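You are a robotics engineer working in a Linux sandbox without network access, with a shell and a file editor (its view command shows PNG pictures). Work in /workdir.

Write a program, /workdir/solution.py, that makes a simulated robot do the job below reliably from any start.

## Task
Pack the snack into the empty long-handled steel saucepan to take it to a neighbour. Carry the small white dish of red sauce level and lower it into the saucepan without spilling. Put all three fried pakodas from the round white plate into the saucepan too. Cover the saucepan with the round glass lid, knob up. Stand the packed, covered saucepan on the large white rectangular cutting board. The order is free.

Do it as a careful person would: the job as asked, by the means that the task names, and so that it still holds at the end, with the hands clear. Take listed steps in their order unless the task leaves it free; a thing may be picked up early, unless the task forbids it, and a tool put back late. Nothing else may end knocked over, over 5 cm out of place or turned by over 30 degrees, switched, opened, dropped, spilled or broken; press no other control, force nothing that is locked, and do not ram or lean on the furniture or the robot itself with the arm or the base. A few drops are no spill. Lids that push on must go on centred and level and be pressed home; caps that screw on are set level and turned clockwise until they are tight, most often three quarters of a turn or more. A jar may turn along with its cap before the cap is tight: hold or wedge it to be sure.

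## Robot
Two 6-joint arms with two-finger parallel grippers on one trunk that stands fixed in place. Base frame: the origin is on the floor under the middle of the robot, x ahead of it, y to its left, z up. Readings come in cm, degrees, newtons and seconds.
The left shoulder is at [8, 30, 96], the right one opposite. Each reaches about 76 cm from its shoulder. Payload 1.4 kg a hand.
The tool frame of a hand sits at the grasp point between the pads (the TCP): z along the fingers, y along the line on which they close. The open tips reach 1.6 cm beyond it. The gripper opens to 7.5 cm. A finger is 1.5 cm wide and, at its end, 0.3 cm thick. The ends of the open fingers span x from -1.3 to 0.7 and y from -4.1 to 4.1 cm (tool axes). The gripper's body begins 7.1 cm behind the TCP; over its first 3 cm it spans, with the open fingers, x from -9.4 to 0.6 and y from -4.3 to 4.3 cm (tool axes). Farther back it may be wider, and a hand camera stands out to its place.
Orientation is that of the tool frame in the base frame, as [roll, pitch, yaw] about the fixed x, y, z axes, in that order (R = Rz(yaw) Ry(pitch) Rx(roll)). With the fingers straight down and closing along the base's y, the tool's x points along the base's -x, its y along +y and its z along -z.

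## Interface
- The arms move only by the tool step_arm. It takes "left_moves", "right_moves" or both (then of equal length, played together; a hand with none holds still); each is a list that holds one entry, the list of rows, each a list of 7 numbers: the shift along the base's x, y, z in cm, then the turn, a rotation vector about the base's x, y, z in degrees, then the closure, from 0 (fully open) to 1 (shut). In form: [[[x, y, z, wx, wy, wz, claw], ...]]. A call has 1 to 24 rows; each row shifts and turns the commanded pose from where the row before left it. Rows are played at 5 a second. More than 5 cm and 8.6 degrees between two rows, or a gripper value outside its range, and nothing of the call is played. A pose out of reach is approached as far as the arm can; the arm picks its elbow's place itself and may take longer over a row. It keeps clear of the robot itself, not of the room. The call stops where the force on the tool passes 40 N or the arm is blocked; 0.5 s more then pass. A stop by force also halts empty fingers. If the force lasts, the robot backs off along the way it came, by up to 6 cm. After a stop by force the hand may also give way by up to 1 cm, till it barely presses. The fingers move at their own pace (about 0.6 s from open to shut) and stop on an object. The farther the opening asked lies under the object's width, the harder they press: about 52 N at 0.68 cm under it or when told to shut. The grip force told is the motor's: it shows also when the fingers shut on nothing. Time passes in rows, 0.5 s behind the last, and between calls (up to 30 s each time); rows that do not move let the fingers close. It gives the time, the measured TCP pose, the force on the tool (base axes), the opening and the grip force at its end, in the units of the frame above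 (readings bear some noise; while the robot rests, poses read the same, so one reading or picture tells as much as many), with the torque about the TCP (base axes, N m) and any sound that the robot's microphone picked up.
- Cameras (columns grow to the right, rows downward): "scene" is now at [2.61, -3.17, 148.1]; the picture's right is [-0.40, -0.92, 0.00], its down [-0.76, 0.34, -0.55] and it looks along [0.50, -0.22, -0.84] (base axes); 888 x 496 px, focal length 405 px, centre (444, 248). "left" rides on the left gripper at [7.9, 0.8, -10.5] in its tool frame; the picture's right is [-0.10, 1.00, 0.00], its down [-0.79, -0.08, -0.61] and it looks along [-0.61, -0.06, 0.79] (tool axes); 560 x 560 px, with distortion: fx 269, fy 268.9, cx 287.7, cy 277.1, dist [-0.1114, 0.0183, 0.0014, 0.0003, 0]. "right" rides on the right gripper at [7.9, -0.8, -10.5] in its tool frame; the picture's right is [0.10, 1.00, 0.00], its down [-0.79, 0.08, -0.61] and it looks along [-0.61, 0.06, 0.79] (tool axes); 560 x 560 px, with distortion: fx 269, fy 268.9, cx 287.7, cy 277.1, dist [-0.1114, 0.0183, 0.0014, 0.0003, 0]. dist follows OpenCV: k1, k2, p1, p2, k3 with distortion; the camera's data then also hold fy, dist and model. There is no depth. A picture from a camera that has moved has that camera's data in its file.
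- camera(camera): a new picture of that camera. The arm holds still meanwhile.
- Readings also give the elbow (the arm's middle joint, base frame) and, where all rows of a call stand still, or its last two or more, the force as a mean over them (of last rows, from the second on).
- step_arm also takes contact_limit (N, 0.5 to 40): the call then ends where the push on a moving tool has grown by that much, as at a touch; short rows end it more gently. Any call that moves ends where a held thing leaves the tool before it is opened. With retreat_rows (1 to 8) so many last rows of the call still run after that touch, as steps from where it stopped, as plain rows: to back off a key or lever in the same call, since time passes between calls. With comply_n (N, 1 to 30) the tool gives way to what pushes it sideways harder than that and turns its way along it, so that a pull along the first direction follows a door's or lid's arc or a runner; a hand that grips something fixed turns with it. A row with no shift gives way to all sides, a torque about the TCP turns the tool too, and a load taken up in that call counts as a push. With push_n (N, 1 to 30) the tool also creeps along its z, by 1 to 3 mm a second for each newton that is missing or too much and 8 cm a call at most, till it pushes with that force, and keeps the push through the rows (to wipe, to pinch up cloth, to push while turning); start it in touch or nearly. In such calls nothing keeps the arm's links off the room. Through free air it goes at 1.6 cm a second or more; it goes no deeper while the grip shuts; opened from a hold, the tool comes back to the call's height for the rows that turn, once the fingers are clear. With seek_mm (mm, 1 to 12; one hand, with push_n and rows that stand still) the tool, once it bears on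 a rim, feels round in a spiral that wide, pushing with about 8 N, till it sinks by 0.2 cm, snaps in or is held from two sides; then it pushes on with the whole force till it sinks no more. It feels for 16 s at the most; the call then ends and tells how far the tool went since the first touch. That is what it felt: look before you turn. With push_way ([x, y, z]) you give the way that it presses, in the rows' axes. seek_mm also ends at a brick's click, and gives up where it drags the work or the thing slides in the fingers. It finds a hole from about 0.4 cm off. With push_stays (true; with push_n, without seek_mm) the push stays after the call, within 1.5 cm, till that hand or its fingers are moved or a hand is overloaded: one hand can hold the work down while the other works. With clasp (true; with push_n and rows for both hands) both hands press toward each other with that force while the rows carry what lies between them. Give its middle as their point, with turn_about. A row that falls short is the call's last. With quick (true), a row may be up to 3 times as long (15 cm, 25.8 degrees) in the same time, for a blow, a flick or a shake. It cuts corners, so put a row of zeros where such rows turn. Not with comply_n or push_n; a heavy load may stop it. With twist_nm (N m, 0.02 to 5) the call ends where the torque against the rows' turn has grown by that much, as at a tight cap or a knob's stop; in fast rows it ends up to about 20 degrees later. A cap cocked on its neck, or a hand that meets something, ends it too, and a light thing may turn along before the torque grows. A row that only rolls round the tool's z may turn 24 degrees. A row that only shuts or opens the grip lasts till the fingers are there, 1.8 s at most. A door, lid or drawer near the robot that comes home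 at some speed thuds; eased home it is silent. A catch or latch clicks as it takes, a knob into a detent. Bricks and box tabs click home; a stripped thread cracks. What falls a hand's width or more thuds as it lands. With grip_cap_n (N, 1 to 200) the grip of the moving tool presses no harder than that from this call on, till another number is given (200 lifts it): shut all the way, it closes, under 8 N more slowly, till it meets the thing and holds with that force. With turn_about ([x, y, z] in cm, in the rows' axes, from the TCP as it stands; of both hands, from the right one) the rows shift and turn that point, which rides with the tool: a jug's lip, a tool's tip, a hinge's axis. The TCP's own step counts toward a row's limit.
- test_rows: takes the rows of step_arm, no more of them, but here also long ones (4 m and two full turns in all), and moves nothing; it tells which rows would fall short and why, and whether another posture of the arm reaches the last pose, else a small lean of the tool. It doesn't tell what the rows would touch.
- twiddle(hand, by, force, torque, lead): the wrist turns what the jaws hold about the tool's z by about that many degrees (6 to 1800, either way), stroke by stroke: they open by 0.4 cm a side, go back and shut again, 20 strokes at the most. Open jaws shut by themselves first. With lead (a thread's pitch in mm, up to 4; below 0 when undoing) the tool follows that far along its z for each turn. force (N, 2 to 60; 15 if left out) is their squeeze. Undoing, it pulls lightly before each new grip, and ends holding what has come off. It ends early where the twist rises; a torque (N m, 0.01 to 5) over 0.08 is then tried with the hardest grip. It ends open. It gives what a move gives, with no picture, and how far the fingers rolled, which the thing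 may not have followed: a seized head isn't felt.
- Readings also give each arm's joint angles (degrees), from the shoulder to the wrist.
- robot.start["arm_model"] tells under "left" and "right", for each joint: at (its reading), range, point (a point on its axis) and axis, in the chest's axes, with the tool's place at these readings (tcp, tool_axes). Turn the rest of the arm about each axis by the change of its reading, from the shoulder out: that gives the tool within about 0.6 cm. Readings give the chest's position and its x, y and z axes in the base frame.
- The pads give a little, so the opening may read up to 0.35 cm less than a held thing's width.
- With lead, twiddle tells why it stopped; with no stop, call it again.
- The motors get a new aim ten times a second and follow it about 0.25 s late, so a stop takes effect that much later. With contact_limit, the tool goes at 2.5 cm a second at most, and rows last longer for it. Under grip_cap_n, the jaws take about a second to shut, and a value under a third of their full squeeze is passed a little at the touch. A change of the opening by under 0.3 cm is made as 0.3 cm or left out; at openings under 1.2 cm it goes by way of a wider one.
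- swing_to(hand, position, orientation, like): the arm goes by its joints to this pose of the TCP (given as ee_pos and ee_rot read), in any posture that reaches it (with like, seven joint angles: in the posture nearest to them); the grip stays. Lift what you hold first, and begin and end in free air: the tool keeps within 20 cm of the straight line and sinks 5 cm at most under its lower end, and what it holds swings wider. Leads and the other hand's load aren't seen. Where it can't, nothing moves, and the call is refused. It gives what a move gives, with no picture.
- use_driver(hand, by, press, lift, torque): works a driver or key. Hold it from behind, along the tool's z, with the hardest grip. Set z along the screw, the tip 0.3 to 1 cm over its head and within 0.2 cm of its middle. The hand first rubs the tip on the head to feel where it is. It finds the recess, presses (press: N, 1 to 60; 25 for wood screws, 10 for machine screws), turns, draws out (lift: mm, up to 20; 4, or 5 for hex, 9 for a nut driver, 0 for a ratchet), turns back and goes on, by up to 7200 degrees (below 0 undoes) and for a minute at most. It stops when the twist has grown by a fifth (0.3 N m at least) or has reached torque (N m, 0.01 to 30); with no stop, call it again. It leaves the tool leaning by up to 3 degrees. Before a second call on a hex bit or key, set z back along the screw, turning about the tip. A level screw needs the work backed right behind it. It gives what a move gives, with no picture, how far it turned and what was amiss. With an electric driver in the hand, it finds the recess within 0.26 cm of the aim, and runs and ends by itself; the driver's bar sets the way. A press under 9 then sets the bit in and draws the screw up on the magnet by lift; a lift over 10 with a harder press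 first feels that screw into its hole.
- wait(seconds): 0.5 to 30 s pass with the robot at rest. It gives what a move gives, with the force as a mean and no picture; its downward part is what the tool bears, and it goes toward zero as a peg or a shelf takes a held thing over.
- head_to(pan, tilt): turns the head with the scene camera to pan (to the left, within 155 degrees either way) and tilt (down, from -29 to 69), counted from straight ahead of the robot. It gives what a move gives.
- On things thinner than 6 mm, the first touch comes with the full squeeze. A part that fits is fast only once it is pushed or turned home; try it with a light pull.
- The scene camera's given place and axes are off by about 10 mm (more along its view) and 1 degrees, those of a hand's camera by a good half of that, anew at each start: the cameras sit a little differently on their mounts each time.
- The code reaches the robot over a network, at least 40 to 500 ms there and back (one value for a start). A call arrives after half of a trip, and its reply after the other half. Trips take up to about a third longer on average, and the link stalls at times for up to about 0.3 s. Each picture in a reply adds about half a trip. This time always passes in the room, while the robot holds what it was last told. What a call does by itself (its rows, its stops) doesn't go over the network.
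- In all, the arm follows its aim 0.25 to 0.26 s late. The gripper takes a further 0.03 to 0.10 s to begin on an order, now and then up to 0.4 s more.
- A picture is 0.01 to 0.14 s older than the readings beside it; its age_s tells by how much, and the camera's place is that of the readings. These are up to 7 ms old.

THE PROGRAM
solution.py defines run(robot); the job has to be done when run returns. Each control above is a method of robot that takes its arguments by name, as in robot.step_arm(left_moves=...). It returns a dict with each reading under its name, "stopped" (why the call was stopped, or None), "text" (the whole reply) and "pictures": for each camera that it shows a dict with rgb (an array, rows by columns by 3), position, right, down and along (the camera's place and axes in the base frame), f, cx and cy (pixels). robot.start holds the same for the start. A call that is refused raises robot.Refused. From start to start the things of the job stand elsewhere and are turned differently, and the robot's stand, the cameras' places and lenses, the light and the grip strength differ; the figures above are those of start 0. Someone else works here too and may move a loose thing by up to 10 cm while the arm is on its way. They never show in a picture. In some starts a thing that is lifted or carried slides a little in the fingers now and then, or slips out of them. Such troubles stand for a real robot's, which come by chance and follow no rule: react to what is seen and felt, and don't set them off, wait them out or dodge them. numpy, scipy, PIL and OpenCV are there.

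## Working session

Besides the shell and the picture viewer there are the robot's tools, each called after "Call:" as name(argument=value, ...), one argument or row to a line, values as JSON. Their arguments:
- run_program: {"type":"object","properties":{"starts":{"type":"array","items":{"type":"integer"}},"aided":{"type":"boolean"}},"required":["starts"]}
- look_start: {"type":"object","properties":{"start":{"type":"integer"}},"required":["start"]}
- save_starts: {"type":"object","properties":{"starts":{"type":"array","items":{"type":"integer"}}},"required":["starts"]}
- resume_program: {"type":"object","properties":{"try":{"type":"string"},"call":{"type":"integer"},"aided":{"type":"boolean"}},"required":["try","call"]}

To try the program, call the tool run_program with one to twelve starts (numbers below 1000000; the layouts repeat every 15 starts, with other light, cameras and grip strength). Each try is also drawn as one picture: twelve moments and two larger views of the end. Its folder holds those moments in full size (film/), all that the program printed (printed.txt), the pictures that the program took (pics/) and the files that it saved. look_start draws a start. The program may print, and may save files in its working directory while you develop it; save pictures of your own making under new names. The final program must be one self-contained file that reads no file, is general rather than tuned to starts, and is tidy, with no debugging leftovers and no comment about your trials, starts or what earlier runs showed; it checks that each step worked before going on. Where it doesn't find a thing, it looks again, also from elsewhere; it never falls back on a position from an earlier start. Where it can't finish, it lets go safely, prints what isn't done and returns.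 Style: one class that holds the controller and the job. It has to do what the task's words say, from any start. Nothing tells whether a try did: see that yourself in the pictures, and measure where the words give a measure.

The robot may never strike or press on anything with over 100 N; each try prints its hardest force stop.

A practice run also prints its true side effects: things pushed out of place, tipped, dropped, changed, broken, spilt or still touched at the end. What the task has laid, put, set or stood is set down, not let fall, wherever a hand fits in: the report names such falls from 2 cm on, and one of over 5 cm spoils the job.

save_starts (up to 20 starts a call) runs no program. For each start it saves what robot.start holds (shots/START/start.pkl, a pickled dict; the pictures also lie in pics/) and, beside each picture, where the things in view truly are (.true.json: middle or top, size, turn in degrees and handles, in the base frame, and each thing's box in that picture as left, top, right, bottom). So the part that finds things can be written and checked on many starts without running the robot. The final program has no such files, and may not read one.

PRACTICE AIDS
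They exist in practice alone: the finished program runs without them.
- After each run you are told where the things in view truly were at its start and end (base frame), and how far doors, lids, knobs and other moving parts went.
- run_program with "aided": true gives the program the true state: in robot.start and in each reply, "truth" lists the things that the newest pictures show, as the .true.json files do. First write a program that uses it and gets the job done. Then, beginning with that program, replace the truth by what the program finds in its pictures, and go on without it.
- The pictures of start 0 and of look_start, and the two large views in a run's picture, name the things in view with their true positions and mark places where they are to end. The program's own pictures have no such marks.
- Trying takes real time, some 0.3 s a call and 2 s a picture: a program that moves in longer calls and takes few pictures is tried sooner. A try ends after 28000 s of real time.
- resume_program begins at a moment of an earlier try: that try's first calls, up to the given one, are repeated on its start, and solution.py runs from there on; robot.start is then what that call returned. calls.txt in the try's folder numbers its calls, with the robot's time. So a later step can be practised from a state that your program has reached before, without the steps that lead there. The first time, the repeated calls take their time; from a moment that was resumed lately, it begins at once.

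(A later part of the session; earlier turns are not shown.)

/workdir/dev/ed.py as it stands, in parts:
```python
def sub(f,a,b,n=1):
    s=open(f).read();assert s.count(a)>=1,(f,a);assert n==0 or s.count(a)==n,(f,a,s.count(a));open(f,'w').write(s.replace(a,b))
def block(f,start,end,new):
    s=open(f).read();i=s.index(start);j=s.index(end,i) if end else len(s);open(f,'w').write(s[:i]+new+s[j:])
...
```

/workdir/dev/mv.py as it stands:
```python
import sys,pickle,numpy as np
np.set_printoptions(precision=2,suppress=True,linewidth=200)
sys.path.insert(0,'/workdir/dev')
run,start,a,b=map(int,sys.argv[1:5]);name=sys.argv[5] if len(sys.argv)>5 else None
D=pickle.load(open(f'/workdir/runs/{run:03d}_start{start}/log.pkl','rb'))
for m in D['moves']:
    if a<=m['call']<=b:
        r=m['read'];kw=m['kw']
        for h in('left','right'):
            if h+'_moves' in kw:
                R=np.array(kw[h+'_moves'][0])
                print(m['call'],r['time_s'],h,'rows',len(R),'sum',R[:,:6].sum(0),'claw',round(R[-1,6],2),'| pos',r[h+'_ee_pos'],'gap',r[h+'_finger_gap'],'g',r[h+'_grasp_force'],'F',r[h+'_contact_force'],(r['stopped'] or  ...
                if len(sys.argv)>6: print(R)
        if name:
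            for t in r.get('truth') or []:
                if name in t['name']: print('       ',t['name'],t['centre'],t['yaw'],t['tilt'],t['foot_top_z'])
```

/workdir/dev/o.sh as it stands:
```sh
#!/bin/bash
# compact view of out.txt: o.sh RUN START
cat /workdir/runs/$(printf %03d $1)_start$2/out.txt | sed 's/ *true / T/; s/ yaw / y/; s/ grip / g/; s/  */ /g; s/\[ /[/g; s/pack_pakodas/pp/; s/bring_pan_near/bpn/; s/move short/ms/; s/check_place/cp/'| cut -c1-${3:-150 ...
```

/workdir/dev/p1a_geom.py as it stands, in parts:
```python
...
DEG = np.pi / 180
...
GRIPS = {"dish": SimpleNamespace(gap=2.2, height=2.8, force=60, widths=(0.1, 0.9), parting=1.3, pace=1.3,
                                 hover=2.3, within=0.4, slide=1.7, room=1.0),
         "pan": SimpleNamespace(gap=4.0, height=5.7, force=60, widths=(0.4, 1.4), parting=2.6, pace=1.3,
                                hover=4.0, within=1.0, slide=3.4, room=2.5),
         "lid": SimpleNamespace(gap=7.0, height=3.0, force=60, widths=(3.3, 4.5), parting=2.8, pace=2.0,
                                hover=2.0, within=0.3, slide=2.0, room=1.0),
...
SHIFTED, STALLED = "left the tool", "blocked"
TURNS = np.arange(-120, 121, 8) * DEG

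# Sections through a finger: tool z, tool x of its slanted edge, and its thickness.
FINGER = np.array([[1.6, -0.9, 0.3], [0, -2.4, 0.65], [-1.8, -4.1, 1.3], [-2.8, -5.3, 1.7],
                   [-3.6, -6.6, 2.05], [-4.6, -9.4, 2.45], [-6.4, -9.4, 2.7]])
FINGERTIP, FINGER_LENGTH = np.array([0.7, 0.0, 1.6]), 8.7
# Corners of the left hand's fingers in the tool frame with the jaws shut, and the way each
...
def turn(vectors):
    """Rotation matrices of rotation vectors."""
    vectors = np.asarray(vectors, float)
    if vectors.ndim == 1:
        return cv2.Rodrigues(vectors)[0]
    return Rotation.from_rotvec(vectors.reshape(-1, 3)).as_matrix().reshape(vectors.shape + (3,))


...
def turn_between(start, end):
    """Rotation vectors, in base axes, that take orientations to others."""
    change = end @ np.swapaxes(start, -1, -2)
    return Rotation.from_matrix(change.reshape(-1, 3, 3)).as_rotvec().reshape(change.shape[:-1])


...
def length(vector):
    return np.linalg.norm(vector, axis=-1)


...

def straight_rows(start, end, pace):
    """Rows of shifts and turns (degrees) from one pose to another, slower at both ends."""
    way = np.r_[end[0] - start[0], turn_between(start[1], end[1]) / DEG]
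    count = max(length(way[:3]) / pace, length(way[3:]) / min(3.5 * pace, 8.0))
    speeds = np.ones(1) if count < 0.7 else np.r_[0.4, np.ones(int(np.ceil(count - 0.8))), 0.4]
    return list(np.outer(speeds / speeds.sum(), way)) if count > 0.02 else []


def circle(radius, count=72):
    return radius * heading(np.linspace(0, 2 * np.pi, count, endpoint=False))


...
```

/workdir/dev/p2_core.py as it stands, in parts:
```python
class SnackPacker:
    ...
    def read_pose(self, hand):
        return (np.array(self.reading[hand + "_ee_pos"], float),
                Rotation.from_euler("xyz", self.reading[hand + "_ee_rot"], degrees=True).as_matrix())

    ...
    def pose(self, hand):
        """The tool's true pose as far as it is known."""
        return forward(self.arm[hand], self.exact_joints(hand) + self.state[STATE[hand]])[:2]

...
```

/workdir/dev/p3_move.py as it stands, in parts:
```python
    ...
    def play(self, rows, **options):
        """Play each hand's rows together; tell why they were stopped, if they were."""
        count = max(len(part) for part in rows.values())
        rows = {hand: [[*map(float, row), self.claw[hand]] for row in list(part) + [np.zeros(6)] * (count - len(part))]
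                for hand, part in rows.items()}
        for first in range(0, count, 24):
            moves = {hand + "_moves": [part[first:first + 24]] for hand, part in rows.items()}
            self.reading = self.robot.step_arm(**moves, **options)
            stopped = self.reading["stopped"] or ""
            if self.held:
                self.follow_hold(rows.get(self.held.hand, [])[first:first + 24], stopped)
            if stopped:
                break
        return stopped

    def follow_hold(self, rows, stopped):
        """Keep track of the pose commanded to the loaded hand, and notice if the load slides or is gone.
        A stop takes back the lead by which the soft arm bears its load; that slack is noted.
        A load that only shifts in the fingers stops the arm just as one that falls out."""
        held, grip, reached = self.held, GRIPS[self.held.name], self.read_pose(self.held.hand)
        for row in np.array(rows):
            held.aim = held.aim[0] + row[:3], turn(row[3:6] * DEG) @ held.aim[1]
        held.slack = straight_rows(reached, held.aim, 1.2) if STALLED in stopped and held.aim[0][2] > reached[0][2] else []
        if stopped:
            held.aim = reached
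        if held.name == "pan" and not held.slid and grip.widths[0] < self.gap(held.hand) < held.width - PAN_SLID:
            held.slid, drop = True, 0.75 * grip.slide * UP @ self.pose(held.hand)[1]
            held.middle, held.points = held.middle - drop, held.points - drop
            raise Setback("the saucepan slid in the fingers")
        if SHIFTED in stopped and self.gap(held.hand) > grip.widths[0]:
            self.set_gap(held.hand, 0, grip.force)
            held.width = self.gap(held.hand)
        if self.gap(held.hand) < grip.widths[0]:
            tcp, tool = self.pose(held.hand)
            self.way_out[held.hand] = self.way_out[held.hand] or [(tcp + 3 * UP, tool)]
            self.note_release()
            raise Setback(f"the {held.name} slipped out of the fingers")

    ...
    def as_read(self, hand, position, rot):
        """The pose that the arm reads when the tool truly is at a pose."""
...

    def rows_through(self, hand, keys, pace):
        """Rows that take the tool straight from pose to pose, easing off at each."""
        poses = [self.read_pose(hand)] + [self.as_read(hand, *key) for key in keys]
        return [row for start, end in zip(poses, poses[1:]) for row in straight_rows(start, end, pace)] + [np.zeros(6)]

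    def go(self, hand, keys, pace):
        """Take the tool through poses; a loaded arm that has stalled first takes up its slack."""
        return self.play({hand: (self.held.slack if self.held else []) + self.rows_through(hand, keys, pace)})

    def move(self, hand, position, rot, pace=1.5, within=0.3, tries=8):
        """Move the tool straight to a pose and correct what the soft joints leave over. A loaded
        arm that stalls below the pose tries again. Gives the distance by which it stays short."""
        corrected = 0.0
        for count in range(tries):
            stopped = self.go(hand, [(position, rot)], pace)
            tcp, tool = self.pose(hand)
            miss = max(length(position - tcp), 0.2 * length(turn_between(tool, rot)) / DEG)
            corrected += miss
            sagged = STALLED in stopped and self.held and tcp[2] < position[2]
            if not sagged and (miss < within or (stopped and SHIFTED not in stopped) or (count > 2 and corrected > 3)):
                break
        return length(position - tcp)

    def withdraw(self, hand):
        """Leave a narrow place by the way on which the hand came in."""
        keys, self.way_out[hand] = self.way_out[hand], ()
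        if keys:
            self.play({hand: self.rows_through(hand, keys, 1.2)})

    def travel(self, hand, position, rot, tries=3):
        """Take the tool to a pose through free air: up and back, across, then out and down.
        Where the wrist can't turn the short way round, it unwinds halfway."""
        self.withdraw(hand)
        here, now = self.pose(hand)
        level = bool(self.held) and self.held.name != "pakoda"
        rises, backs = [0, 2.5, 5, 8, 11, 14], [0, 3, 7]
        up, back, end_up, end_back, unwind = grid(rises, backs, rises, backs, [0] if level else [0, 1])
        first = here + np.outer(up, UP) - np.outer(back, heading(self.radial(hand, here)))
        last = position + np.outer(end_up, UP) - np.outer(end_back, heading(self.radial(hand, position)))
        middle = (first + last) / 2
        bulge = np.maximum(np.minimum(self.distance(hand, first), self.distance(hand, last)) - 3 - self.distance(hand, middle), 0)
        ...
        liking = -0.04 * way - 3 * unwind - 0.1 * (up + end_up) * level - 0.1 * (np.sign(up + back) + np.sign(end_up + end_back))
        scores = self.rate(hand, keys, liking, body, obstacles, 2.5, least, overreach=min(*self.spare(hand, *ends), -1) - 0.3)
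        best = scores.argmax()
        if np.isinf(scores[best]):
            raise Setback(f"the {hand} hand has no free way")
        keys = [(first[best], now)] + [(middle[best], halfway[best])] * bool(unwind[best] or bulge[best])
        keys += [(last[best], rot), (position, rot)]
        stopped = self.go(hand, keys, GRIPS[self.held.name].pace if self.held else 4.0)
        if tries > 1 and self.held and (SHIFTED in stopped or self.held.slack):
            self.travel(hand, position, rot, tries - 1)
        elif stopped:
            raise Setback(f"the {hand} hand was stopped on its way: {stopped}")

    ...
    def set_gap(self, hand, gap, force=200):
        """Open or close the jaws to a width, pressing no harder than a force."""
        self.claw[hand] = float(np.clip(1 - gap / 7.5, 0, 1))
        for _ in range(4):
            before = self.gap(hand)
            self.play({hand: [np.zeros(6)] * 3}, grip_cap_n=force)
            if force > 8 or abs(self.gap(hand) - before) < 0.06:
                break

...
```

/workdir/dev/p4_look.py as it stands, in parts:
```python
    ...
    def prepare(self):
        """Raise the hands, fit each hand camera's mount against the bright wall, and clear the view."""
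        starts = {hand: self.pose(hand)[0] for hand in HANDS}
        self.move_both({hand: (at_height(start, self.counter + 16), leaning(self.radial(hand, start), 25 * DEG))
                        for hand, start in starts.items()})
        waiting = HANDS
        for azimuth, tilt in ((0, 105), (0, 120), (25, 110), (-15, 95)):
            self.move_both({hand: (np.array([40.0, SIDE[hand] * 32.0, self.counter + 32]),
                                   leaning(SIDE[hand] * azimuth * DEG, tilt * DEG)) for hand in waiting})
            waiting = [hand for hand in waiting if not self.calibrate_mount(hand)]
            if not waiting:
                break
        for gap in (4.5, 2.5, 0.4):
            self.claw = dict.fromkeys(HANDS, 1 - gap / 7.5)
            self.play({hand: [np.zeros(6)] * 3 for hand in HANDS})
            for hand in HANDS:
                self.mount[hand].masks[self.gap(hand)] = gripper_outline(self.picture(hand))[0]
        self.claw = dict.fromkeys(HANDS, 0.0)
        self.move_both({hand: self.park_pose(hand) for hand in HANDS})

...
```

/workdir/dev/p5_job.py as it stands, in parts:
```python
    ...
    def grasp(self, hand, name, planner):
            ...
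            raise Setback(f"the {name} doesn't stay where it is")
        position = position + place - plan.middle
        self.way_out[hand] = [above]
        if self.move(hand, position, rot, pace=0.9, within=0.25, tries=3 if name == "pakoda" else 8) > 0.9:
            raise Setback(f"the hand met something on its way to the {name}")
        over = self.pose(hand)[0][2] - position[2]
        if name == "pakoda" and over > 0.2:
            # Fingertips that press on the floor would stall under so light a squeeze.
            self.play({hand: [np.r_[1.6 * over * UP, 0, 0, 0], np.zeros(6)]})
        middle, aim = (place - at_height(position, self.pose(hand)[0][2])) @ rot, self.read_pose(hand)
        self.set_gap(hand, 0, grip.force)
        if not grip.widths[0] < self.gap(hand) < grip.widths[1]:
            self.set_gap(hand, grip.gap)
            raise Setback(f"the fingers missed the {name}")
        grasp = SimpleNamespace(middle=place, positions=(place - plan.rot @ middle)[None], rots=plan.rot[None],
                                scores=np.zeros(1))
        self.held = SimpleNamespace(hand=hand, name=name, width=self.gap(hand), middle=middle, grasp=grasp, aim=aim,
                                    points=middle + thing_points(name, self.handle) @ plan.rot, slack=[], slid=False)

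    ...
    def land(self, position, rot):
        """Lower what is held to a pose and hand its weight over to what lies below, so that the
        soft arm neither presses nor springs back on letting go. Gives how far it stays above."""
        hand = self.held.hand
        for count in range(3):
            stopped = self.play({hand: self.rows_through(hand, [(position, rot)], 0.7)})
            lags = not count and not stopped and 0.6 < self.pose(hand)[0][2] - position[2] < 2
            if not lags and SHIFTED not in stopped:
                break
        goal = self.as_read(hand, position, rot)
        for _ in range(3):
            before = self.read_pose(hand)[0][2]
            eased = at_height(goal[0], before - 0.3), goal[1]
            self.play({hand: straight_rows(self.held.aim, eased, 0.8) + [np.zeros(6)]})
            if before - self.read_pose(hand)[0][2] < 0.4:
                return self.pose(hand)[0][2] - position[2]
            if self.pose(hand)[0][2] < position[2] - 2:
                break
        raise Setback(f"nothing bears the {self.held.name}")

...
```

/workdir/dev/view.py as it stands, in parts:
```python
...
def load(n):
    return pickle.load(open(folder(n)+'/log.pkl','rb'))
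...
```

```bash
cd /workdir/dev; mkdir -p bak5; cp p[0-9]*.py bak5/; cat > e.py <<'EOF'
from ed import *
block(G,"def straight_rows(","def circle(",'''def way_between(start, end):
    """The shift and the turn (degrees) from one pose to another."""
    return np.r_[end[0] - start[0], turn_between(start[1], end[1]) / DEG]


def straight_rows(way, pace):
    """Rows that add up to a shift and a turn, slower at both ends."""
    count = max(length(way[:3]) / pace, length(way[3:]) / min(3.5 * pace, 8.0))
    speeds = np.ones(1) if count < 0.7 else np.r_[0.4, np.ones(int(np.ceil(count - 0.8))), 0.4]
    return list(np.outer(speeds / speeds.sum(), way)) if count > 0.02 else []


''')
sub(G,"TURNS = np.arange(-120, 121, 8) * DEG\n","""TURNS = np.arange(-120, 121, 8) * DEG
# The turn (degrees) by which a loaded arm may trail its command without care, and the share of
# its lead that the friction of the joints holds.
SAFE_LEAD, FRICTION_SHARE = 10.0, 0.3
STILL = np.zeros(6)
""")
block(M,"    def follow_hold(","        if held.name == \"pan\" and not held.slid",'''    def follow_hold(self, rows, stopped):
        """Keep track of the pose commanded to the loaded hand, and notice if the load slides or is gone.
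        A load that only shifts in the fingers stops the arm just as one that falls out."""
        held, grip, reached = self.held, GRIPS[self.held.name], self.read_pose(self.held.hand)
        for row in np.array(rows):
            held.aim = held.aim[0] + row[:3], turn(row[3:6] * DEG) @ held.aim[1]
        if stopped:
            held.slack = held.slack + way_between(reached, held.aim) if STALLED in stopped else STILL
            held.aim = reached
''')
block(M,"    def rows_through(","    def withdraw(",'''    def rows_through(self, hand, keys, pace):
        """Rows that take the tool straight from pose to pose, easing off at each."""
        poses = [self.read_pose(hand)] + [self.as_read(hand, *key) for key in keys]
        return [row for ends in zip(poses, poses[1:]) for row in straight_rows(way_between(*ends), pace)] + [STILL]

    def bear(self, rows):
        """Play rows with a load. The soft arm bears it by trailing its command, but a call that
        ends with a long lead counts as stalled and lets the arm sag. So the command is slackened
        at the end of the call, and the slack is taken up at the start of the next."""
        held = self.held
        rows = straight_rows(held.slack, 2.0) + rows
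        heavy = length((way_between(self.pose(held.hand), held.aim) + held.slack)[3:]) > SAFE_LEAD
        held.slack = heavy * FRICTION_SHARE * (way_between(self.read_pose(held.hand), held.aim) + held.slack)
        return self.play({held.hand: rows + [STILL, -held.slack / 2, -held.slack / 2] * bool(heavy)})

    def go(self, hand, keys, pace):
        """Take the tool through poses; a loaded arm that stalls takes up its load once more."""
        rows = self.rows_through(hand, keys, pace)
        if not self.held:
            return self.play({hand: rows})
        for part in np.array_split(rows, 1 + len(rows) // 18):
            stopped = self.bear(list(part))
            if STALLED in stopped:
                stopped = self.bear([STILL])
            if stopped:
                break
        return stopped

    def move(self, hand, position, rot, pace=1.5, within=0.3, tries=8):
        """Move the tool straight to a pose and correct what the soft joints leave over.
        Gives the distance by which it stays short."""
        corrected = 0.0
        for count in range(tries):
            stopped = self.go(hand, [(position, rot)], pace)
            tcp, tool = self.pose(hand)
            miss = max(length(position - tcp), 0.2 * length(turn_between(tool, rot)) / DEG)
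            corrected += miss
            if miss < within or (stopped and SHIFTED not in stopped) or (count > 2 and corrected > 3):
                break
        return length(position - tcp)

''')
sub(M,"if tries > 1 and self.held and (SHIFTED in stopped or self.held.slack):","if tries > 1 and SHIFTED in stopped:")
sub(M,"[np.zeros(6)] * (count - len(part))","[STILL] * (count - len(part))")
sub(M,"[np.zeros(6)] * 3}","[STILL] * 3}")
sub(L,"[np.zeros(6)] * 3 for","[STILL] * 3 for")
sub(J,"0, 0, 0], np.zeros(6)]})","0, 0, 0], STILL]})")
sub(J,"slack=[], slid=False","slack=STILL, slid=False")
sub(J,"stopped = self.play({hand: self.rows_through(hand, [(position, rot)], 0.7)})","stopped = self.go(hand, [(position, rot)], 0.7)")
sub(J,"        goal = self.as_read(hand, position, rot)\n","        goal, self.held.slack = self.as_read(hand, position, rot), STILL\n")
sub(J,"straight_rows(self.held.aim, eased, 0.8) + [np.zeros(6)]","straight_rows(way_between(self.held.aim, eased), 0.8) + [STILL]")
EOF
python e.py; grep -n "straight_rows\|np.zeros(6)" p[0-9]*.py; cat ed.py; sed -n 1,60p e10.py | head -40
```

```text
p1a_geom.py:66:STILL = np.zeros(6)
p1a_geom.py:189:def straight_rows(way, pace):
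p1c_pics.py:236:    x = np.zeros(6)
p3_move.py:130:        return [row for ends in zip(poses, poses[1:]) for row in straight_rows(way_between(*ends), pace)] + [STILL]
p3_move.py:137:        rows = straight_rows(held.slack, 2.0) + rows
p5_job.py:166:            self.play({hand: straight_rows(way_between(self.held.aim, eased), 0.8) + [STILL]})
def sub(f,a,b,n=1):
    s=open(f).read();assert s.count(a)>=1,(f,a);assert n==0 or s.count(a)==n,(f,a,s.count(a));open(f,'w').write(s.replace(a,b))
def block(f,start,end,new):
    s=open(f).read();i=s.index(start);j=s.index(end,i) if end else len(s);open(f,'w').write(s[:i]+new+s[j:])
G,P,C,M,L,J='p1a_geom.py','p1c_pics.py','p2_core.py','p3_move.py','p4_look.py','p5_job.py'
def truths(b,n='pakoda'): return copy.deepcopy(b.spy.truth.get(NAMES[n]))
def pak(b,rng,count):
    h='left';b.trials=[]
    for trial in range(count):
        try:
            if trial%3==0 or not b.loose or lost:
                mid=b.pakoda_level(b.rim('plate'));b.claw[h]=1-5.4/7.5
                view=b.look(h,mid+circle(9,16),leaning(b.radial(h,mid),30*DEG,degrees(-50,50,25)))
                b.sight(view,'plate');b.loose=b.see_pakodas(view,[],mid,8.5);lost=False
            if not b.loose: return
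            k=rng.integers(len(b.loose));b.loose.insert(0,b.loose.pop(k));middle=b.loose[0]
            kind='A';force=float(rng.choice([2.5,5]))
            radial=b.radial(h,middle);body=hand_points(5.4,b.mount[h],1.2)
            if kind=='A':
                x=rng.uniform(-0.9,0.5);z=float(rng.choice([0.7,0.25]));tilt,roll,swing=grid(degrees(4,22,6),degrees(-100,100,20),degrees(-50,50,10));inh=np.array([x,0,z]);lik=-np.abs(tilt-6*DEG)
            else:
                tilt,roll,swing=grid(degrees(37,43,3),degrees(170,190,10),degrees(-100,100,10));inh=np.array([-1.2,0,-0.3]);lik=-np.abs(tilt-43*DEG)
            rots=leaning(radial+swing,tilt,roll);pos=middle-rots@inh
            lik=lik-2*np.abs(rots[:,2,1])+0.5*rng.random(len(lik))
            sc=b.rate(h,[(pos+3.5*UP,rots),(pos,rots)],lik,body,b.obstacles('pakoda','floors','counter'),0.9)
            if np.isinf(sc.max()): print('no grasp',kind);continue
            pos,rot=pos[sc.argmax()],rots[sc.argmax()];b.claw[h]=1-5.4/7.5
            b.travel(h,pos+3.5*UP,rot);b.move(h,pos+3.5*UP,rot,within=0.45)
            rec=dict(kind=kind,force=force,inh=inh,rot=rot,p0=len(b.spy.log));place=b.check_place(h,'pakoda')
            if place is None or flat(place-middle)>1.5: lost=True;continue
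            pos=pos+place-middle;b.way_out[h]=[(pos+3.5*UP,rot)]
            rec['short']=b.move(h,pos,rot,pace=0.9,within=0.25);rec['pos']=pos;rec['place']=place;rec['at']=b.pose(h);b.picture(h);rec['t0']=truths(b)
            b.set_gap(h,0,force);rec['gap']=b.gap(h);rec['closed']=b.pose(h);b.picture(h);rec['t1']=truths(b);b.trials.append(rec)
            print('TRIAL',trial,kind,force,inh,'gap',b.gap(h))
            rec['res']='miss'
            if b.gap(h)>1.9:
                b.way_out[h]=();rec['res']='lift'
                st=b.play({h:b.rows_through(h,[(pos+2.3*UP,rot)],0.8)})
                if not st and b.gap(h)>1.9:
                    rec['res']='carry';spots=b.rim('plate')+rng.uniform(0,5.2,60)[:,None]*heading(rng.uniform(0,7,60))
                    ok=[s for s in spots if all(flat(s-o)>4.6 for o in b.loose[1:])];spot=at_height(ok[0],middle[2]) if ok else middle
                    r2=leaning(b.radial(h,spot),22*DEG,rng.uniform(-70,70)*DEG);p2=spot-r2@inh+(0.6 if kind=='A' else 1.2)*UP
                    st=b.play({h:b.rows_through(h,[(pos+4*UP+[-2,0,0],rot),(p2+5*UP+[-6,0,0],r2),(p2+2.5*UP,r2)],2.5)})
                    rec['gap2']=b.gap(h);rec['up']=b.pose(h);rec['t2']=truths(b)
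                    if not st and b.gap(h)>1.9:
```

```bash
cd /workdir/dev; cat > e.py <<'EOF'
from ed import *
sub(M,"""            if stopped:
                break
        return stopped

    def move(""","""            if stopped:
                self.held.slack = STILL
                break
        return stopped

    def move(""")
EOF
python e.py; cat t_cr.py; python t_cr.py 23 | cut -c1-200
```

```text
import sys,pickle,glob,numpy as np
for d in sorted(sum([glob.glob(f'/workdir/runs/{int(r):03d}_start*') for r in sys.argv[1:]],[])):
    D=pickle.load(open(d+'/log.pkl','rb'));cur=None
    for m in D['moves']:
        kw=m['kw'];r=m['read']
        if 'left_moves' not in kw: continue
        claw=kw['left_moves'][0][-1][6]
        if kw.get('grip_cap_n')==3 and cur is None: cur=[];t0=r['time_s'];z0=r['left_ee_pos'][2];c0=m['call']
        if cur is not None:
            if claw<1 or (r['left_finger_gap']<1.5):
                lost=claw==1
                print(d[14:],c0,'LOST' if lost else 'ok  ',' '.join(cur),(f"-> {r['left_finger_gap']}@{r['left_ee_pos'][2]-z0:.0f}" if lost else ''));cur=None
                continue
            cur.append(f"{r['left_finger_gap']:.2f}"+('c' if kw.get('grip_cap_n') else f"@{r['left_ee_pos'][2]-z0:.0f}")+('S' if r['stopped'] else ''))
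023_start12 65 ok   2.76c 2.76c 2.76@2 2.76@10 2.76@10 2.76@2 2.76@3 2.76@1 2.76@1 2.76@1 
023_start12 89 ok   2.72c 2.72c 2.72@2 2.72@2 2.72@13 2.72@11 2.72@11 2.72@2 2.72@3 2.72@3 2.72@2 2.74@1 2.72@1 
023_start12 123 ok   2.82c 2.82c 2.82@2 2.82@11 2.82@11 2.82@3 2.82@1 2.81@0 2.81@0 2.81@0 2.81@0 2.81@0 
023_start14 63 ok   2.74c 2.74c 2.74@2 2.74@12 2.74@11 2.74@3 2.74@3 2.74@3 2.74@2 2.74@1 2.74@1 
023_start14 101 ok   2.77c 2.77c 2.77@2 2.77@12 2.77@11 2.77@3 2.77@3 2.77@1 2.77@1 2.77@1 2.77@1 
023_start14 123 ok   2.91c 2.91c 2.91@3 2.91@10 2.91@11 2.91@4 2.91@3 2.91@1 2.91@1 
023_start17 45 ok   2.74c 2.74c 2.74@3 2.74@10 2.74@10 2.74@2 2.74@2 2.74@3 2.74@3 2.74@1 2.74@0 
023_start17 71 ok   2.74c 2.74c 2.74@2 2.74@2 2.74@12 2.74@10 2.74@2 2.74@2 2.74@0 2.74@-0 2.74@-0 2.74@-0 2.74@-0 
023_start17 98 ok   3.11c 3.11c 
023_start17 111 LOST  -> 0.0@0
023_start17 112 LOST  -> 0.0@0
023_start17 128 ok   3.07c 3.07c 
023_start17 143 ok   3.07c 3.07c 3.07@2 3.07@11 3.07@10 3.07@2 3.07@2 3.07@1 3.07@0 3.07@0 3.07@0 3.07@0 3.07@0 3.07@-0 
023_start20 64 ok   2.73c 2.73c 2.73@2 2.73@10 2.73@10 2.73@2 2.73@2 2.73@1 2.73@0 
023_start20 85 ok   2.69c 2.69c 2.69@2 2.69@2 2.69@12 2.69@10 2.69@3 2.69@2 2.69@2 2.69@2 2.69@1 2.69@0 2.69@0 2.69@0 2.69@0 2.69@0 2.69@0 2.69@0 
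023_start20 117 ok   3.04c 3.04c 
023_start20 130 ok   3.42c 3.42c 3.42@2 3.42@10 3.42@11 3.42@2 3.42@0 3.42@0 3.42@0 3.42@0 3.42@0 
023_start23 63 ok   2.93c 2.93c 2.66@2 2.65@12 2.65@11 2.65@2 2.65@3 2.65@1 2.65@1 2.65@1 
023_start23 85 ok   2.77c 2.77c 2.77@2 2.77@2 2.77@12 2.77@11 2.77@2 2.77@0 2.77@0 2.77@0 2.67@0 2.68@0 
023_start23 110 ok   2.76c 2.76c 2.76@3 2.76@11 2.76@10 2.76@10 2.76@4 2.76@3 2.76@2 2.76@2 2.76@2 2.76@1 2.76@1 2.75@1 2.76@0 2.76@0 
023_start26 63 ok   3.33c 3.33c 
023_start26 74 ok   2.79c 2.79c 2.79@2 2.79@2 2.79@12 2.79@12 2.79@11 2.79@3 2.79@3 2.79@2 2.79@1 
023_start26 97 ok   2.76c 2.76c 2.73@2 2.73@11 2.73@11 2.73@3 2.73@0 2.73@0 2.73@0 2.73@0 2.73@0 
023_start26 119 ok   2.88c 2.88c 2.88@3 2.85@10 2.85@11 2.85@4 2.85@3 2.85@1 2.85@0 2.85@0 2.85@0 
023_start27 65 ok   2.72c 2.72c 2.72@2 2.72@2 2.72@11 2.72@11 2.72@2 2.72@3 2.72@1 2.72@1 2.72@1 
023_start27 91 ok   2.72c 2.72c 2.72@2 2.72@13 2.72@11 2.72@11 2.72@2 2.72@3 2.72@3 2.72@2 2.72@1 2.69@1 
023_start27 117 LOST 2.82c 2.82c 2.82@2 -> 0.0@9
023_start27 134 LOST  -> 0.0@0
023_start27 135 LOST  -> 0.0@0
023_start27 152 ok   2.75c 2.72c 2.72@2 2.72@3 2.72@10 2.72@10 2.72@2 2.72@2 2.72@0 2.72@-0 2.72@-0 2.72@-0 2.72@-0 2.69@-0 2.69@-0 
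023_start30 61 ok   2.76c 2.76c 2.76@2 2.76@11 2.76@11 2.76@2 2.76@3 2.76@1 2.76@1 2.76@1 
023_start30 84 ok   2.73c 2.73c 2.73@2 2.73@2 2.73@13 2.73@12 2.73@10 2.73@10 2.73@11 2.73@3 2.73@1 2.73@1 
023_start30 108 ok   2.83c 2.83c 2.83@2 2.83@15 2.83@11 2.83@11 2.83@2 2.83@3 2.83@1 2.83@1 2.80@0 
023_start33 65 ok   2.75c 2.75c 2.75@2 2.75@2 2.75@12 2.75@10 2.75@10 2.75@11 2.75@4 2.75@3 2.75@2 2.75@1 
023_start33 90 LOST 2.75c 2.75c 2.75@2 2.75@2 -> 1.43@8
023_start33 109 ok   2.75c 2.75c 2.75@2 2.75@3 2.75@11 2.75@11 2.75@2 2.75@0 2.75@0 2.75@0 2.75@0 2.75@0 2.75@0 
023_start33 136 ok   3.11c 3.11c 
023_start33 149 ok   2.83c 2.83c 2.83@2 2.83@11 2.83@10 2.83@2 2.83@2 2.83@2 2.83@0 2.83@0 2.83@0 2.81@0 2.81@0 2.81@0 2.81@0 
023_start39 65 ok   2.69c 2.69c 2.69@2 2.69@11 2.69@11 2.69@2 2.69@3 2.69@3 2.69@1 2.69@1 2.69@0 
023_start39 89 ok   2.18c 2.18c 2.18@1 2.18@2 2.18@12 2.18@11 2.18@2 2.18@2 2.18@3 2.18@1 2.18@0 
023_start39 112 ok   2.99c 2.99c 2.99@2 2.99@11 2.99@11 2.99@2 2.99@0 2.99@-0 2.99@-0 2.99@-0 
023_start41 65 ok   3.14c 3.14c 
023_start41 77 LOST 3.40c 3.40c -> 0.0@2
023_start41 93 LOST  -> 0.0@0
023_start41 94 LOST  -> 0.0@0
023_start41 110 ok   2.66c 2.69c 2.69@2 2.68@11 2.68@11 2.68@2 2.68@2 2.68@1 2.68@0 
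023_start41 132 ok   3.33c 3.33c 
023_start41 143 ok   2.79c 2.79c 2.79@2 2.79@3 2.79@11 2.79@10 2.79@2 2.79@3 2.79@1 2.79@1 
023_start41 181 ok   3.42c 3.42c 
023_start41 193 ok   2.89c 2.89c 2.89@2 2.89@2 2.89@11 2.89@10 2.89@2 2.89@2 2.89@0 2.88@0 2.88@0 2.88@0 2.88@0 2.88@0 
023_start7 62 LOST 2.61c 2.61c -> 0.47@2
023_start7 78 LOST 2.69c 2.69c 1.64@1S -> 0.0@5
023_start7 92 LOST  -> 0.0@0
023_start7 93 LOST  -> 0.0@0
023_start7 108 ok   3.12c 3.12c 
023_start7 119 ok   3.12c 3.12c 3.12@2 3.12@12 3.12@12 3.12@2 3.12@3 3.12@1 3.12@1 3.12@1 3.12@1 
023_start7 142 ok   3.67c 3.67c 
023_start7 153 ok   2.92c 2.92c 2.92@2 2.92@11 2.92@11 2.92@3 2.92@2 2.61@1 2.61@1 2.61@0 
023_start7 175 ok   3.35c 3.35c 
023_start7 186 LOST 2.89c 2.89c 2.89@3 -> 0.9@11
023_start7 201 ok   2.81c 2.81c 2.81@2 2.81@11 2.81@11 2.81@2 2.81@3 2.81@1 2.81@1 2.81@1 
```

```bash
cd /workdir/dev; ./o.sh 23 7 140 | sed -n '/pic 22/,/pic 36/p' | grep -v "seen \(plastic\|board\|lid\|dish\|pan\)" | head -64; python mv.py 23 7 58 95 pakoda | grep -v "^ .*\(55\.\|49\.0, 20\)" | cut -c1-170 | awk '{$1=$1};1' | head -70
```

```text
 pic 22 [57 116.9s] left pp/take/grasp/look_at
 pakodas 1 [48.46 21.16 89.1 ] err [-0.54 0.86]
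[59 121.1s] ms 0.23 rot 0.4 left [48.56 21.23 93.29] gap 5.38 g0.1 F [1.0, -1.4, 0.0]
 pic 23 [60 121.1s] left pp/take/grasp/cp
 pakodas 1 [48.3 21.06 89.1 ] err [-0.7 0.76]
[61 123.7s] ms 0.14 rot 0.5 left [48.3 21.3 89.64] gap 5.38 g0.0 F [0.4, -0.7, -0.2]
[63 128.2s] gap (0, 3) left [48.31 21.29 89.63] gap 2.61 g1.9 F [1.46, -0.68, 0.76]
 STOP 64 stopped in row 5 (left hand): the held thing left the tool; the commanded pose is now the measured one
Setback: the pakoda slipped out of the fingers
 pic 24 [67 136.5s] scene recover/survey
 seen plate T[51.5 16.3 88. ] y-90.0 tilt 0 [87.0, 89.0] (old) err [-0.21 0. ]
 pakodas 3 [48.49 12.21 89.02] err [-0.51 -0.09] [49. 18.67 89.02] err [-0.5 -0.33] [55.01 16.26 89.02] err [-0.49 -0.04]
 pakodas 3 [48.95 12.35 88.42] err [-0.05 0.05] [49.48 18.86 88.42] err [-0.02 -0.14] [55.54 16.45 88.42] err [0.04 0.15]
 pic 25 [69 142.0s] left pp/look_into_pan
 pakodas 0
== take pakoda left
 pic 26 [71 148.9s] left pp/take/grasp/look_at
 pakodas 1 [48.97 19.79 89.02] err [-0.53 0.79]
[73 153.2s] ms 0.15 rot 0.4 left [49.01 19.99 93.03] gap 5.42 g0.1 F [-6.8, 1.2, -2.6]
 pic 27 [74 153.2s] left pp/take/grasp/cp
 pakodas 1 [48.78 19.73 89.02] err [-0.72 0.73]
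[77 158.2s] ms 0.32 rot 0.4 left [48.49 19.98 89.36] gap 5.42 g0.1 F [-1.3, 0.6, -1.5]
[79 162.7s] gap (0, 3) left [48.65 19.86 89.37] gap 2.69 g2.4 F [3.83, -0.9, 0.25]
 STOP 80 stopped in row 4 (left hand): the held thing left the tool; the commanded pose is now the measured one
Setback: the pakoda slipped out of the fingers
 pic 28 [83 170.6s] scene recover/survey
 seen plate T[51.5 16.3 88. ] y-90.0 tilt 0 [87.0, 89.0] (old) err [-0.22 0.06]
 pakodas 3 [48.47 12.29 89. ] err [-0.53 -0.01] [54.97 16.34 89. ] err [-0.53 0.04] [49.77 16.75 89. ] err [-0.53 -0.35]
 pakodas 3 [48.94 12.43 88.4 ] err [-0.06 0.13] [55.5 16.53 88.4 ] err [0. 0.23] [50.24 16.93 88.4 ] err [-0.06 -0.17]
 pic 29 [85 176.6s] left pp/look_into_pan
 pakodas 0
== take pakoda left
 pic 30 [87 184.4s] left pp/take/grasp/look_at
 pakodas 1 [49.8 17.68 89. ] err [-0.5 0.58]
[89 188.9s] ms 0.19 rot 0.2 left [49.44 17.94 93.13] gap 5.42 g0.0 F [0.8, -0.4, 1.2]
 pic 31 [90 188.9s] left pp/take/grasp/cp
 pakodas 1 [49.56 17.76 89. ] err [-0.74 0.66]
[91 191.6s] ms 0.13 rot 0.1 left [49.46 18.12 89.54] gap 5.42 g0.0 F [-0.1, 0.4, 0.8]
[93 197.5s] gap (0, 3) left [49.47 18. 89.37] gap 0.0 g44.5 F [-2.1, 0.51, -0.21]
[94 199.3s] gap (5.4,) left [49.25 17.85 89.45] gap 5.38 g0.1 F [-0.21, -0.18, 1.0]
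Setback: the fingers missed the pakoda
 pic 32 [97 206.4s] scene recover/survey
 seen plate T[52.5 17. 88. ] y-95.0 tilt 0 [87.0, 89.0] (old) err [-0.25 0.04]
 pakodas 3 [48.98 13.1 88.99] err [-0.62 -0. ] [51.86 15.25 88.99] err [-0.64 -0.25] [55.71 16.6 88.99] err [-0.69 0. ]
 pakodas 3 [49.43 13.24 88.39] err [-0.17 0.14] [52.34 15.4 88.39] err [-0.16 -0.1 ] [56.23 16.78 88.39] err [-0.17 0.18]
 pic 33 [99 212.8s] left pp/look_into_pan
 pakodas 0
== take pakoda left
 pic 34 [101 218.2s] left pp/take/grasp/look_at
 pakodas 1 [48.78 13.44 88.99] err [-0.82 0.34]
[103 221.8s] ms 0.09 rot 0.3 left [48.62 13.39 93.08] gap 5.38 g0.1 F [-5.6, 2.5, -1.6]
 pic 35 [104 221.8s] left pp/take/grasp/cp
 pakodas 1 [48.75 13.17 88.99] err [-0.85 0.07]
[107 226.9s] ms 0.19 rot 0.2 left [48.69 13.01 89.41] gap 5.38 g0.0 F [6.7, -1.4, 0.7]
[109 231.0s] gap (0, 3) left [48.38 13.07 89.36] gap 3.12 g7.1 F [4.57, -1.26, 0.54]
[110 232.6s] gap (5.4,) left [48.54 12.98 89.39] gap 5.42 g0.1 F [3.65, -1.12, 0.16]
 pic 36 [113 236.4s] left pp/take/grasp/look_at
58 119.9 left rows 8 sum [ 0.46 -1.02 -0.49 -3.35 0.92 21.22] claw 0.28 | pos [48.67, 21.1, 93.94] gap 5.38 g 0.0 F [-6.0, 1.0, -1.9]
pakoda [49.0, 12.3, 88.8] -90.0 0 [87.6, 90.0]
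59 121.1 left rows 2 sum [ 0.11 -0.18 -0.54 -0.44 0.87 0.37] claw 0.28 | pos [48.98, 20.83, 93.5] gap 5.38 g 0.1 F [1.0, -1.4, 0.0]
pakoda [49.0, 12.3, 88.8] -90.0 0 [87.6, 90.0]
61 123.7 left rows 7 sum [-0.36 -0.01 -3.6 0.07 0.37 -0.06] claw 0.28 | pos [48.73, 20.9, 89.84] gap 5.38 g 0.0 F [0.4, -0.7, -0.2]
pakoda [49.0, 12.3, 88.8] -90.0 0 [87.6, 90.0]
62 126.9 left rows 3 sum [0. 0. 0. 0. 0. 0.] claw 1.0 | pos [48.74, 20.88, 89.84] gap 2.61 g 1.6 F [2.0, -1.3, 0.9]
pakoda [49.4, 19.7, 89.1] -67.0 13 [87.4, 90.8]
pakoda [49.0, 12.3, 88.8] -90.0 0 [87.6, 90.0]
63 128.2 left rows 3 sum [0. 0. 0. 0. 0. 0.] claw 1.0 | pos [48.74, 20.88, 89.84] gap 2.61 g 1.9 F [2.4, -1.4, 1.3]
pakoda [49.5, 19.7, 89.1] -67.0 12 [87.4, 90.8]
pakoda [49.0, 12.3, 88.8] -90.0 0 [87.6, 90.0]
64 130.3 left rows 6 sum [-0.12 -0.06 2.5 -0.06 -0.4 -0.21] claw 1.0 | pos [48.51, 20.82, 91.42] gap 0.47 g 0.0 F [6.1, -1.2, 2.0] stopped in row 5 (left hand): the he
pakoda [49.5, 19.0, 88.9] -67.0 0 [87.6, 90.1]
pakoda [49.0, 12.3, 88.8] -90.0 0 [87.6, 90.0]
65 132.2 left rows 5 sum [-0. 0. 3. -0. -0. -0.] claw 1.0 | pos [48.32, 20.82, 94.29] gap 0.0 g 37.6 F [-5.2, 2.0, -1.3]
pakoda [49.5, 19.0, 88.9] -67.0 0 [87.6, 90.1]
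pakoda [49.0, 12.3, 88.8] -90.0 0 [87.6, 90.0]
66 136.5 left rows 17 sum [-27.85 33.45 12.15 -4.3 -32.22 113.61] claw 1.0 | pos [20.44, 54.18, 106.39] gap 0.0 g 37.5 F [-0.3, -2.9, -2.3]
pakoda [49.5, 19.0, 88.9] -67.0 0 [87.6, 90.1]
pakoda [49.0, 12.3, 88.8] -90.0 0 [87.6, 90.0]
68 142.0 left rows 18 sum [ 22.52 -57.81 2.85 -37.91 -5.13 -28.12] claw 1.0 | pos [43.29, -3.17, 109.69] gap 0.0 g 37.6 F [-4.8, 3.3, -3.4]
pakoda [49.5, 19.0, 88.9] -67.0 0 [87.6, 90.1]
pakoda [49.0, 12.3, 88.8] -90.0 0 [87.6, 90.0]
70 148.9 left rows 20 sum [ 5.81 24.34 -15.18 43.31 -12.11 -113.42] claw 0.28 | pos [48.75, 20.58, 94.24] gap 5.42 g 0.0 F [-6.7, 2.5, -1.4]
pakoda [49.5, 19.0, 88.9] -67.0 0 [87.6, 90.1]
pakoda [49.0, 12.3, 88.8] -90.0 0 [87.6, 90.0]
72 152.0 left rows 8 sum [ 0.59 -1.1 -0.97 -4.1 3.48 20.87] claw 0.28 | pos [49.44, 19.53, 93.52] gap 5.42 g 0.1 F [-6.1, 1.2, -2.5]
pakoda [49.5, 19.0, 88.9] -67.0 0 [87.6, 90.1]
pakoda [49.0, 12.3, 88.8] -90.0 0 [87.6, 90.0]
73 153.2 left rows 2 sum [-0.1 -0.05 -0.25 -0.61 0.65 0.64] claw 0.28 | pos [49.47, 19.51, 93.2] gap 5.42 g 0.1 F [-6.8, 1.2, -2.6]
pakoda [49.5, 19.0, 88.9] -67.0 0 [87.6, 90.1]
pakoda [49.0, 12.3, 88.8] -90.0 0 [87.6, 90.0]
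75 155.8 left rows 7 sum [-0.32 -0.09 -3.43 -0.05 -0.4 0.05] claw 0.28 | pos [49.15, 19.61, 89.45] gap 5.42 g 0.0 F [6.9, -2.9, 2.9]
pakoda [49.5, 19.0, 88.9] -67.0 0 [87.6, 90.1]
pakoda [49.0, 12.3, 88.8] -90.0 0 [87.6, 90.0]
76 157.0 left rows 2 sum [ 0. -0.19 0.32 -0.17 -0.81 -0.12] claw 0.28 | pos [49.11, 19.5, 89.45] gap 5.42 g 0.0 F [5.6, -1.8, 3.0]
pakoda [49.5, 19.0, 88.9] -67.0 0 [87.6, 90.1]
pakoda [49.0, 12.3, 88.8] -90.0 0 [87.6, 90.0]
77 158.2 left rows 2 sum [ 0.04 -0.08 0.32 0.03 -0.13 -0.07] claw 0.28 | pos [48.95, 19.5, 89.52] gap 5.42 g 0.1 F [-1.3, 0.6, -1.5]
pakoda [49.5, 19.0, 88.9] -67.0 0 [87.6, 90.1]
pakoda [49.0, 12.3, 88.8] -90.0 0 [87.6, 90.0]
78 161.3 left rows 3 sum [0. 0. 0. 0. 0. 0.] claw 1.0 | pos [49.11, 19.38, 89.52] gap 2.69 g 2.6 F [4.0, -1.9, 1.0]
pakoda [49.9, 18.4, 89.0] -70.0 9 [87.5, 90.6]
pakoda [49.0, 12.3, 88.8] -90.0 0 [87.6, 90.0]
79 162.7 left rows 3 sum [0. 0. 0. 0. 0. 0.] claw 1.0 | pos [49.11, 19.38, 89.53] gap 2.69 g 2.4 F [3.7, -0.7, 0.1]
pakoda [49.9, 18.4, 89.0] -70.0 9 [87.5, 90.6]
pakoda [49.0, 12.3, 88.8] -90.0 0 [87.6, 90.0]
80 164.3 left rows 6 sum [ 0.04 0.04 2.5 0.07 0. -0.28] claw 1.0 | pos [48.98, 19.37, 90.83] gap 1.64 g 0.0 F [7.3, -0.7, 2.2] stopped in row 4 (left hand): the he
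pakoda [50.3, 17.1, 88.9] -57.0 0 [87.6, 90.1]
pakoda [49.0, 12.3, 88.8] -90.0 0 [87.6, 90.0]
81 166.1 left rows 5 sum [ 0. -0. 3. -0. -0. -0.] claw 1.0 | pos [48.94, 19.48, 94.21] gap 0.0 g 27.3 F [-6.7, 1.6, -1.4]
pakoda [50.3, 17.1, 88.9] -57.0 0 [87.6, 90.1]
pakoda [49.0, 12.3, 88.8] -90.0 0 [87.6, 90.0]
82 170.6 left rows 18 sum [-28.4 34.83 12.2 -4.07 -31.23 115.22] claw 1.0 | pos [20.33, 54.06, 105.82] gap 0.0 g 26.9 F [-0.1, -2.4, -2.4]
pakoda [50.3, 17.1, 88.9] -57.0 0 [87.6, 90.1]
pakoda [49.0, 12.3, 88.8] -90.0 0 [87.6, 90.0]
84 176.6 left rows 21 sum [ 22.65 -57.7 3.38 -37.66 -4.67 -27.8 ] claw 1.0 | pos [43.16, -3.37, 109.84] gap 0.0 g 27.0 F [-5.8, 4.7, -4.2]
pakoda [50.3, 17.1, 88.9] -57.0 0 [87.6, 90.1]
pakoda [49.0, 12.3, 88.8] -90.0 0 [87.6, 90.0]
86 184.4 left rows 20 sum [ 6.64 22. -14.85 46.7 -19.96 -112.57] claw 0.28 | pos [49.76, 18.3, 93.9] gap 5.42 g 0.0 F [9.9, -2.9, 2.0]
pakoda [50.3, 17.1, 88.9] -57.0 0 [87.6, 90.1]
pakoda [49.0, 12.3, 88.8] -90.0 0 [87.6, 90.0]
88 187.7 left rows 9 sum [ 0.33 -0.88 -0.56 -14.3 5.04 28.63] claw 0.28 | pos [50.26, 17.47, 94.19] gap 5.42 g 0.1 F [6.3, -1.3, 2.4]
pakoda [50.3, 17.1, 88.9] -57.0 0 [87.6, 90.1]
pakoda [49.0, 12.3, 88.8] -90.0 0 [87.6, 90.0]
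89 188.9 left rows 2 sum [-0.17 -0.05 -0.85 -0.83 1.07 0.33] claw 0.28 | pos [49.91, 17.42, 93.39] gap 5.42 g 0.0 F [0.8, -0.4, 1.2]
pakoda [50.3, 17.1, 88.9] -57.0 0 [87.6, 90.1]
pakoda [49.0, 12.3, 88.8] -90.0 0 [87.6, 90.0]
91 191.6 left rows 7 sum [-0.06 0.08 -3.55 -0.05 -0.02 0.16] claw 0.28 | pos [49.93, 17.6, 89.8] gap 5.42 g 0.0 F [-0.1, 0.4, 0.8]
```

```bash
cd /workdir/dev; ls; wc -l p[0-9]*.py; cat mk.sh; cat e8.py
```

```text
bak1
bak2
bak3
bak4
bak5
base.py
devtail.py
devtail_old.txt
e.py
e1.py
e10.py
e11.py
e12.py
e2.py
e3.py
e4.py
e5.py
e6.py
e7.py
e8.py
e9.py
ed.py
errfit.py
fing.py
hd.pkl
kin.py
known_views.pkl
lay.py
mk.sh
mv.py
nar.pkl
o.sh
off.py
old_p1.txt
old_p1_geom.txt
p1a_geom.py
p1c_old.txt
p1c_pics.py
p2_core.py
p3_move.py
p4_look.py
p5_job.py
prof.py
ring.pkl
sheet.py
sim.py
sim10.py
sum.sh
t1.py
t2.py
t3.py
t4.py
t5.py
t6.py
t_arm.py
t_bl.py
t_bl2.py
t_bl3.py
t_bl4.py
t_blk.py
t_blk2.py
t_clear.py
t_clear2.py
t_cov.py
t_cr.py
t_cr2.py
t_crop.py
t_dbg.py
t_dish.py
t_grip.py
t_hd.py
t_hd2.py
t_hd3.py
t_head.py
t_j.py
t_j2.py
t_j3.py
t_lag.py
t_lid.py
t_lid2.py
t_lid3.py
t_lid4.py
t_lid5.py
t_nar.py
t_nar2.py
t_pak.py
t_pk.py
t_prof.py
t_prof2.py
t_ring.py
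t_ring2.py
t_ring3.py
t_ring4.py
t_ring5.py
t_sight.py
t_sl.py
t_tc2.py
t_tch.py
t_tr.py
t_tr2.py
t_tr3.py
t_vis.py
trials.pkl
true_poses.pkl
view.py
vis0.py
x1.py
  355 p1a_geom.py
  250 p1c_pics.py
  379 p2_core.py
  229 p3_move.py
  130 p4_look.py
  409 p5_job.py
 1752 total
#!/bin/bash
cd /workdir/dev; cat p[0-9]*.py devtail.py "$@" > ../solution.py
def main(b):
    b.do_job()
```

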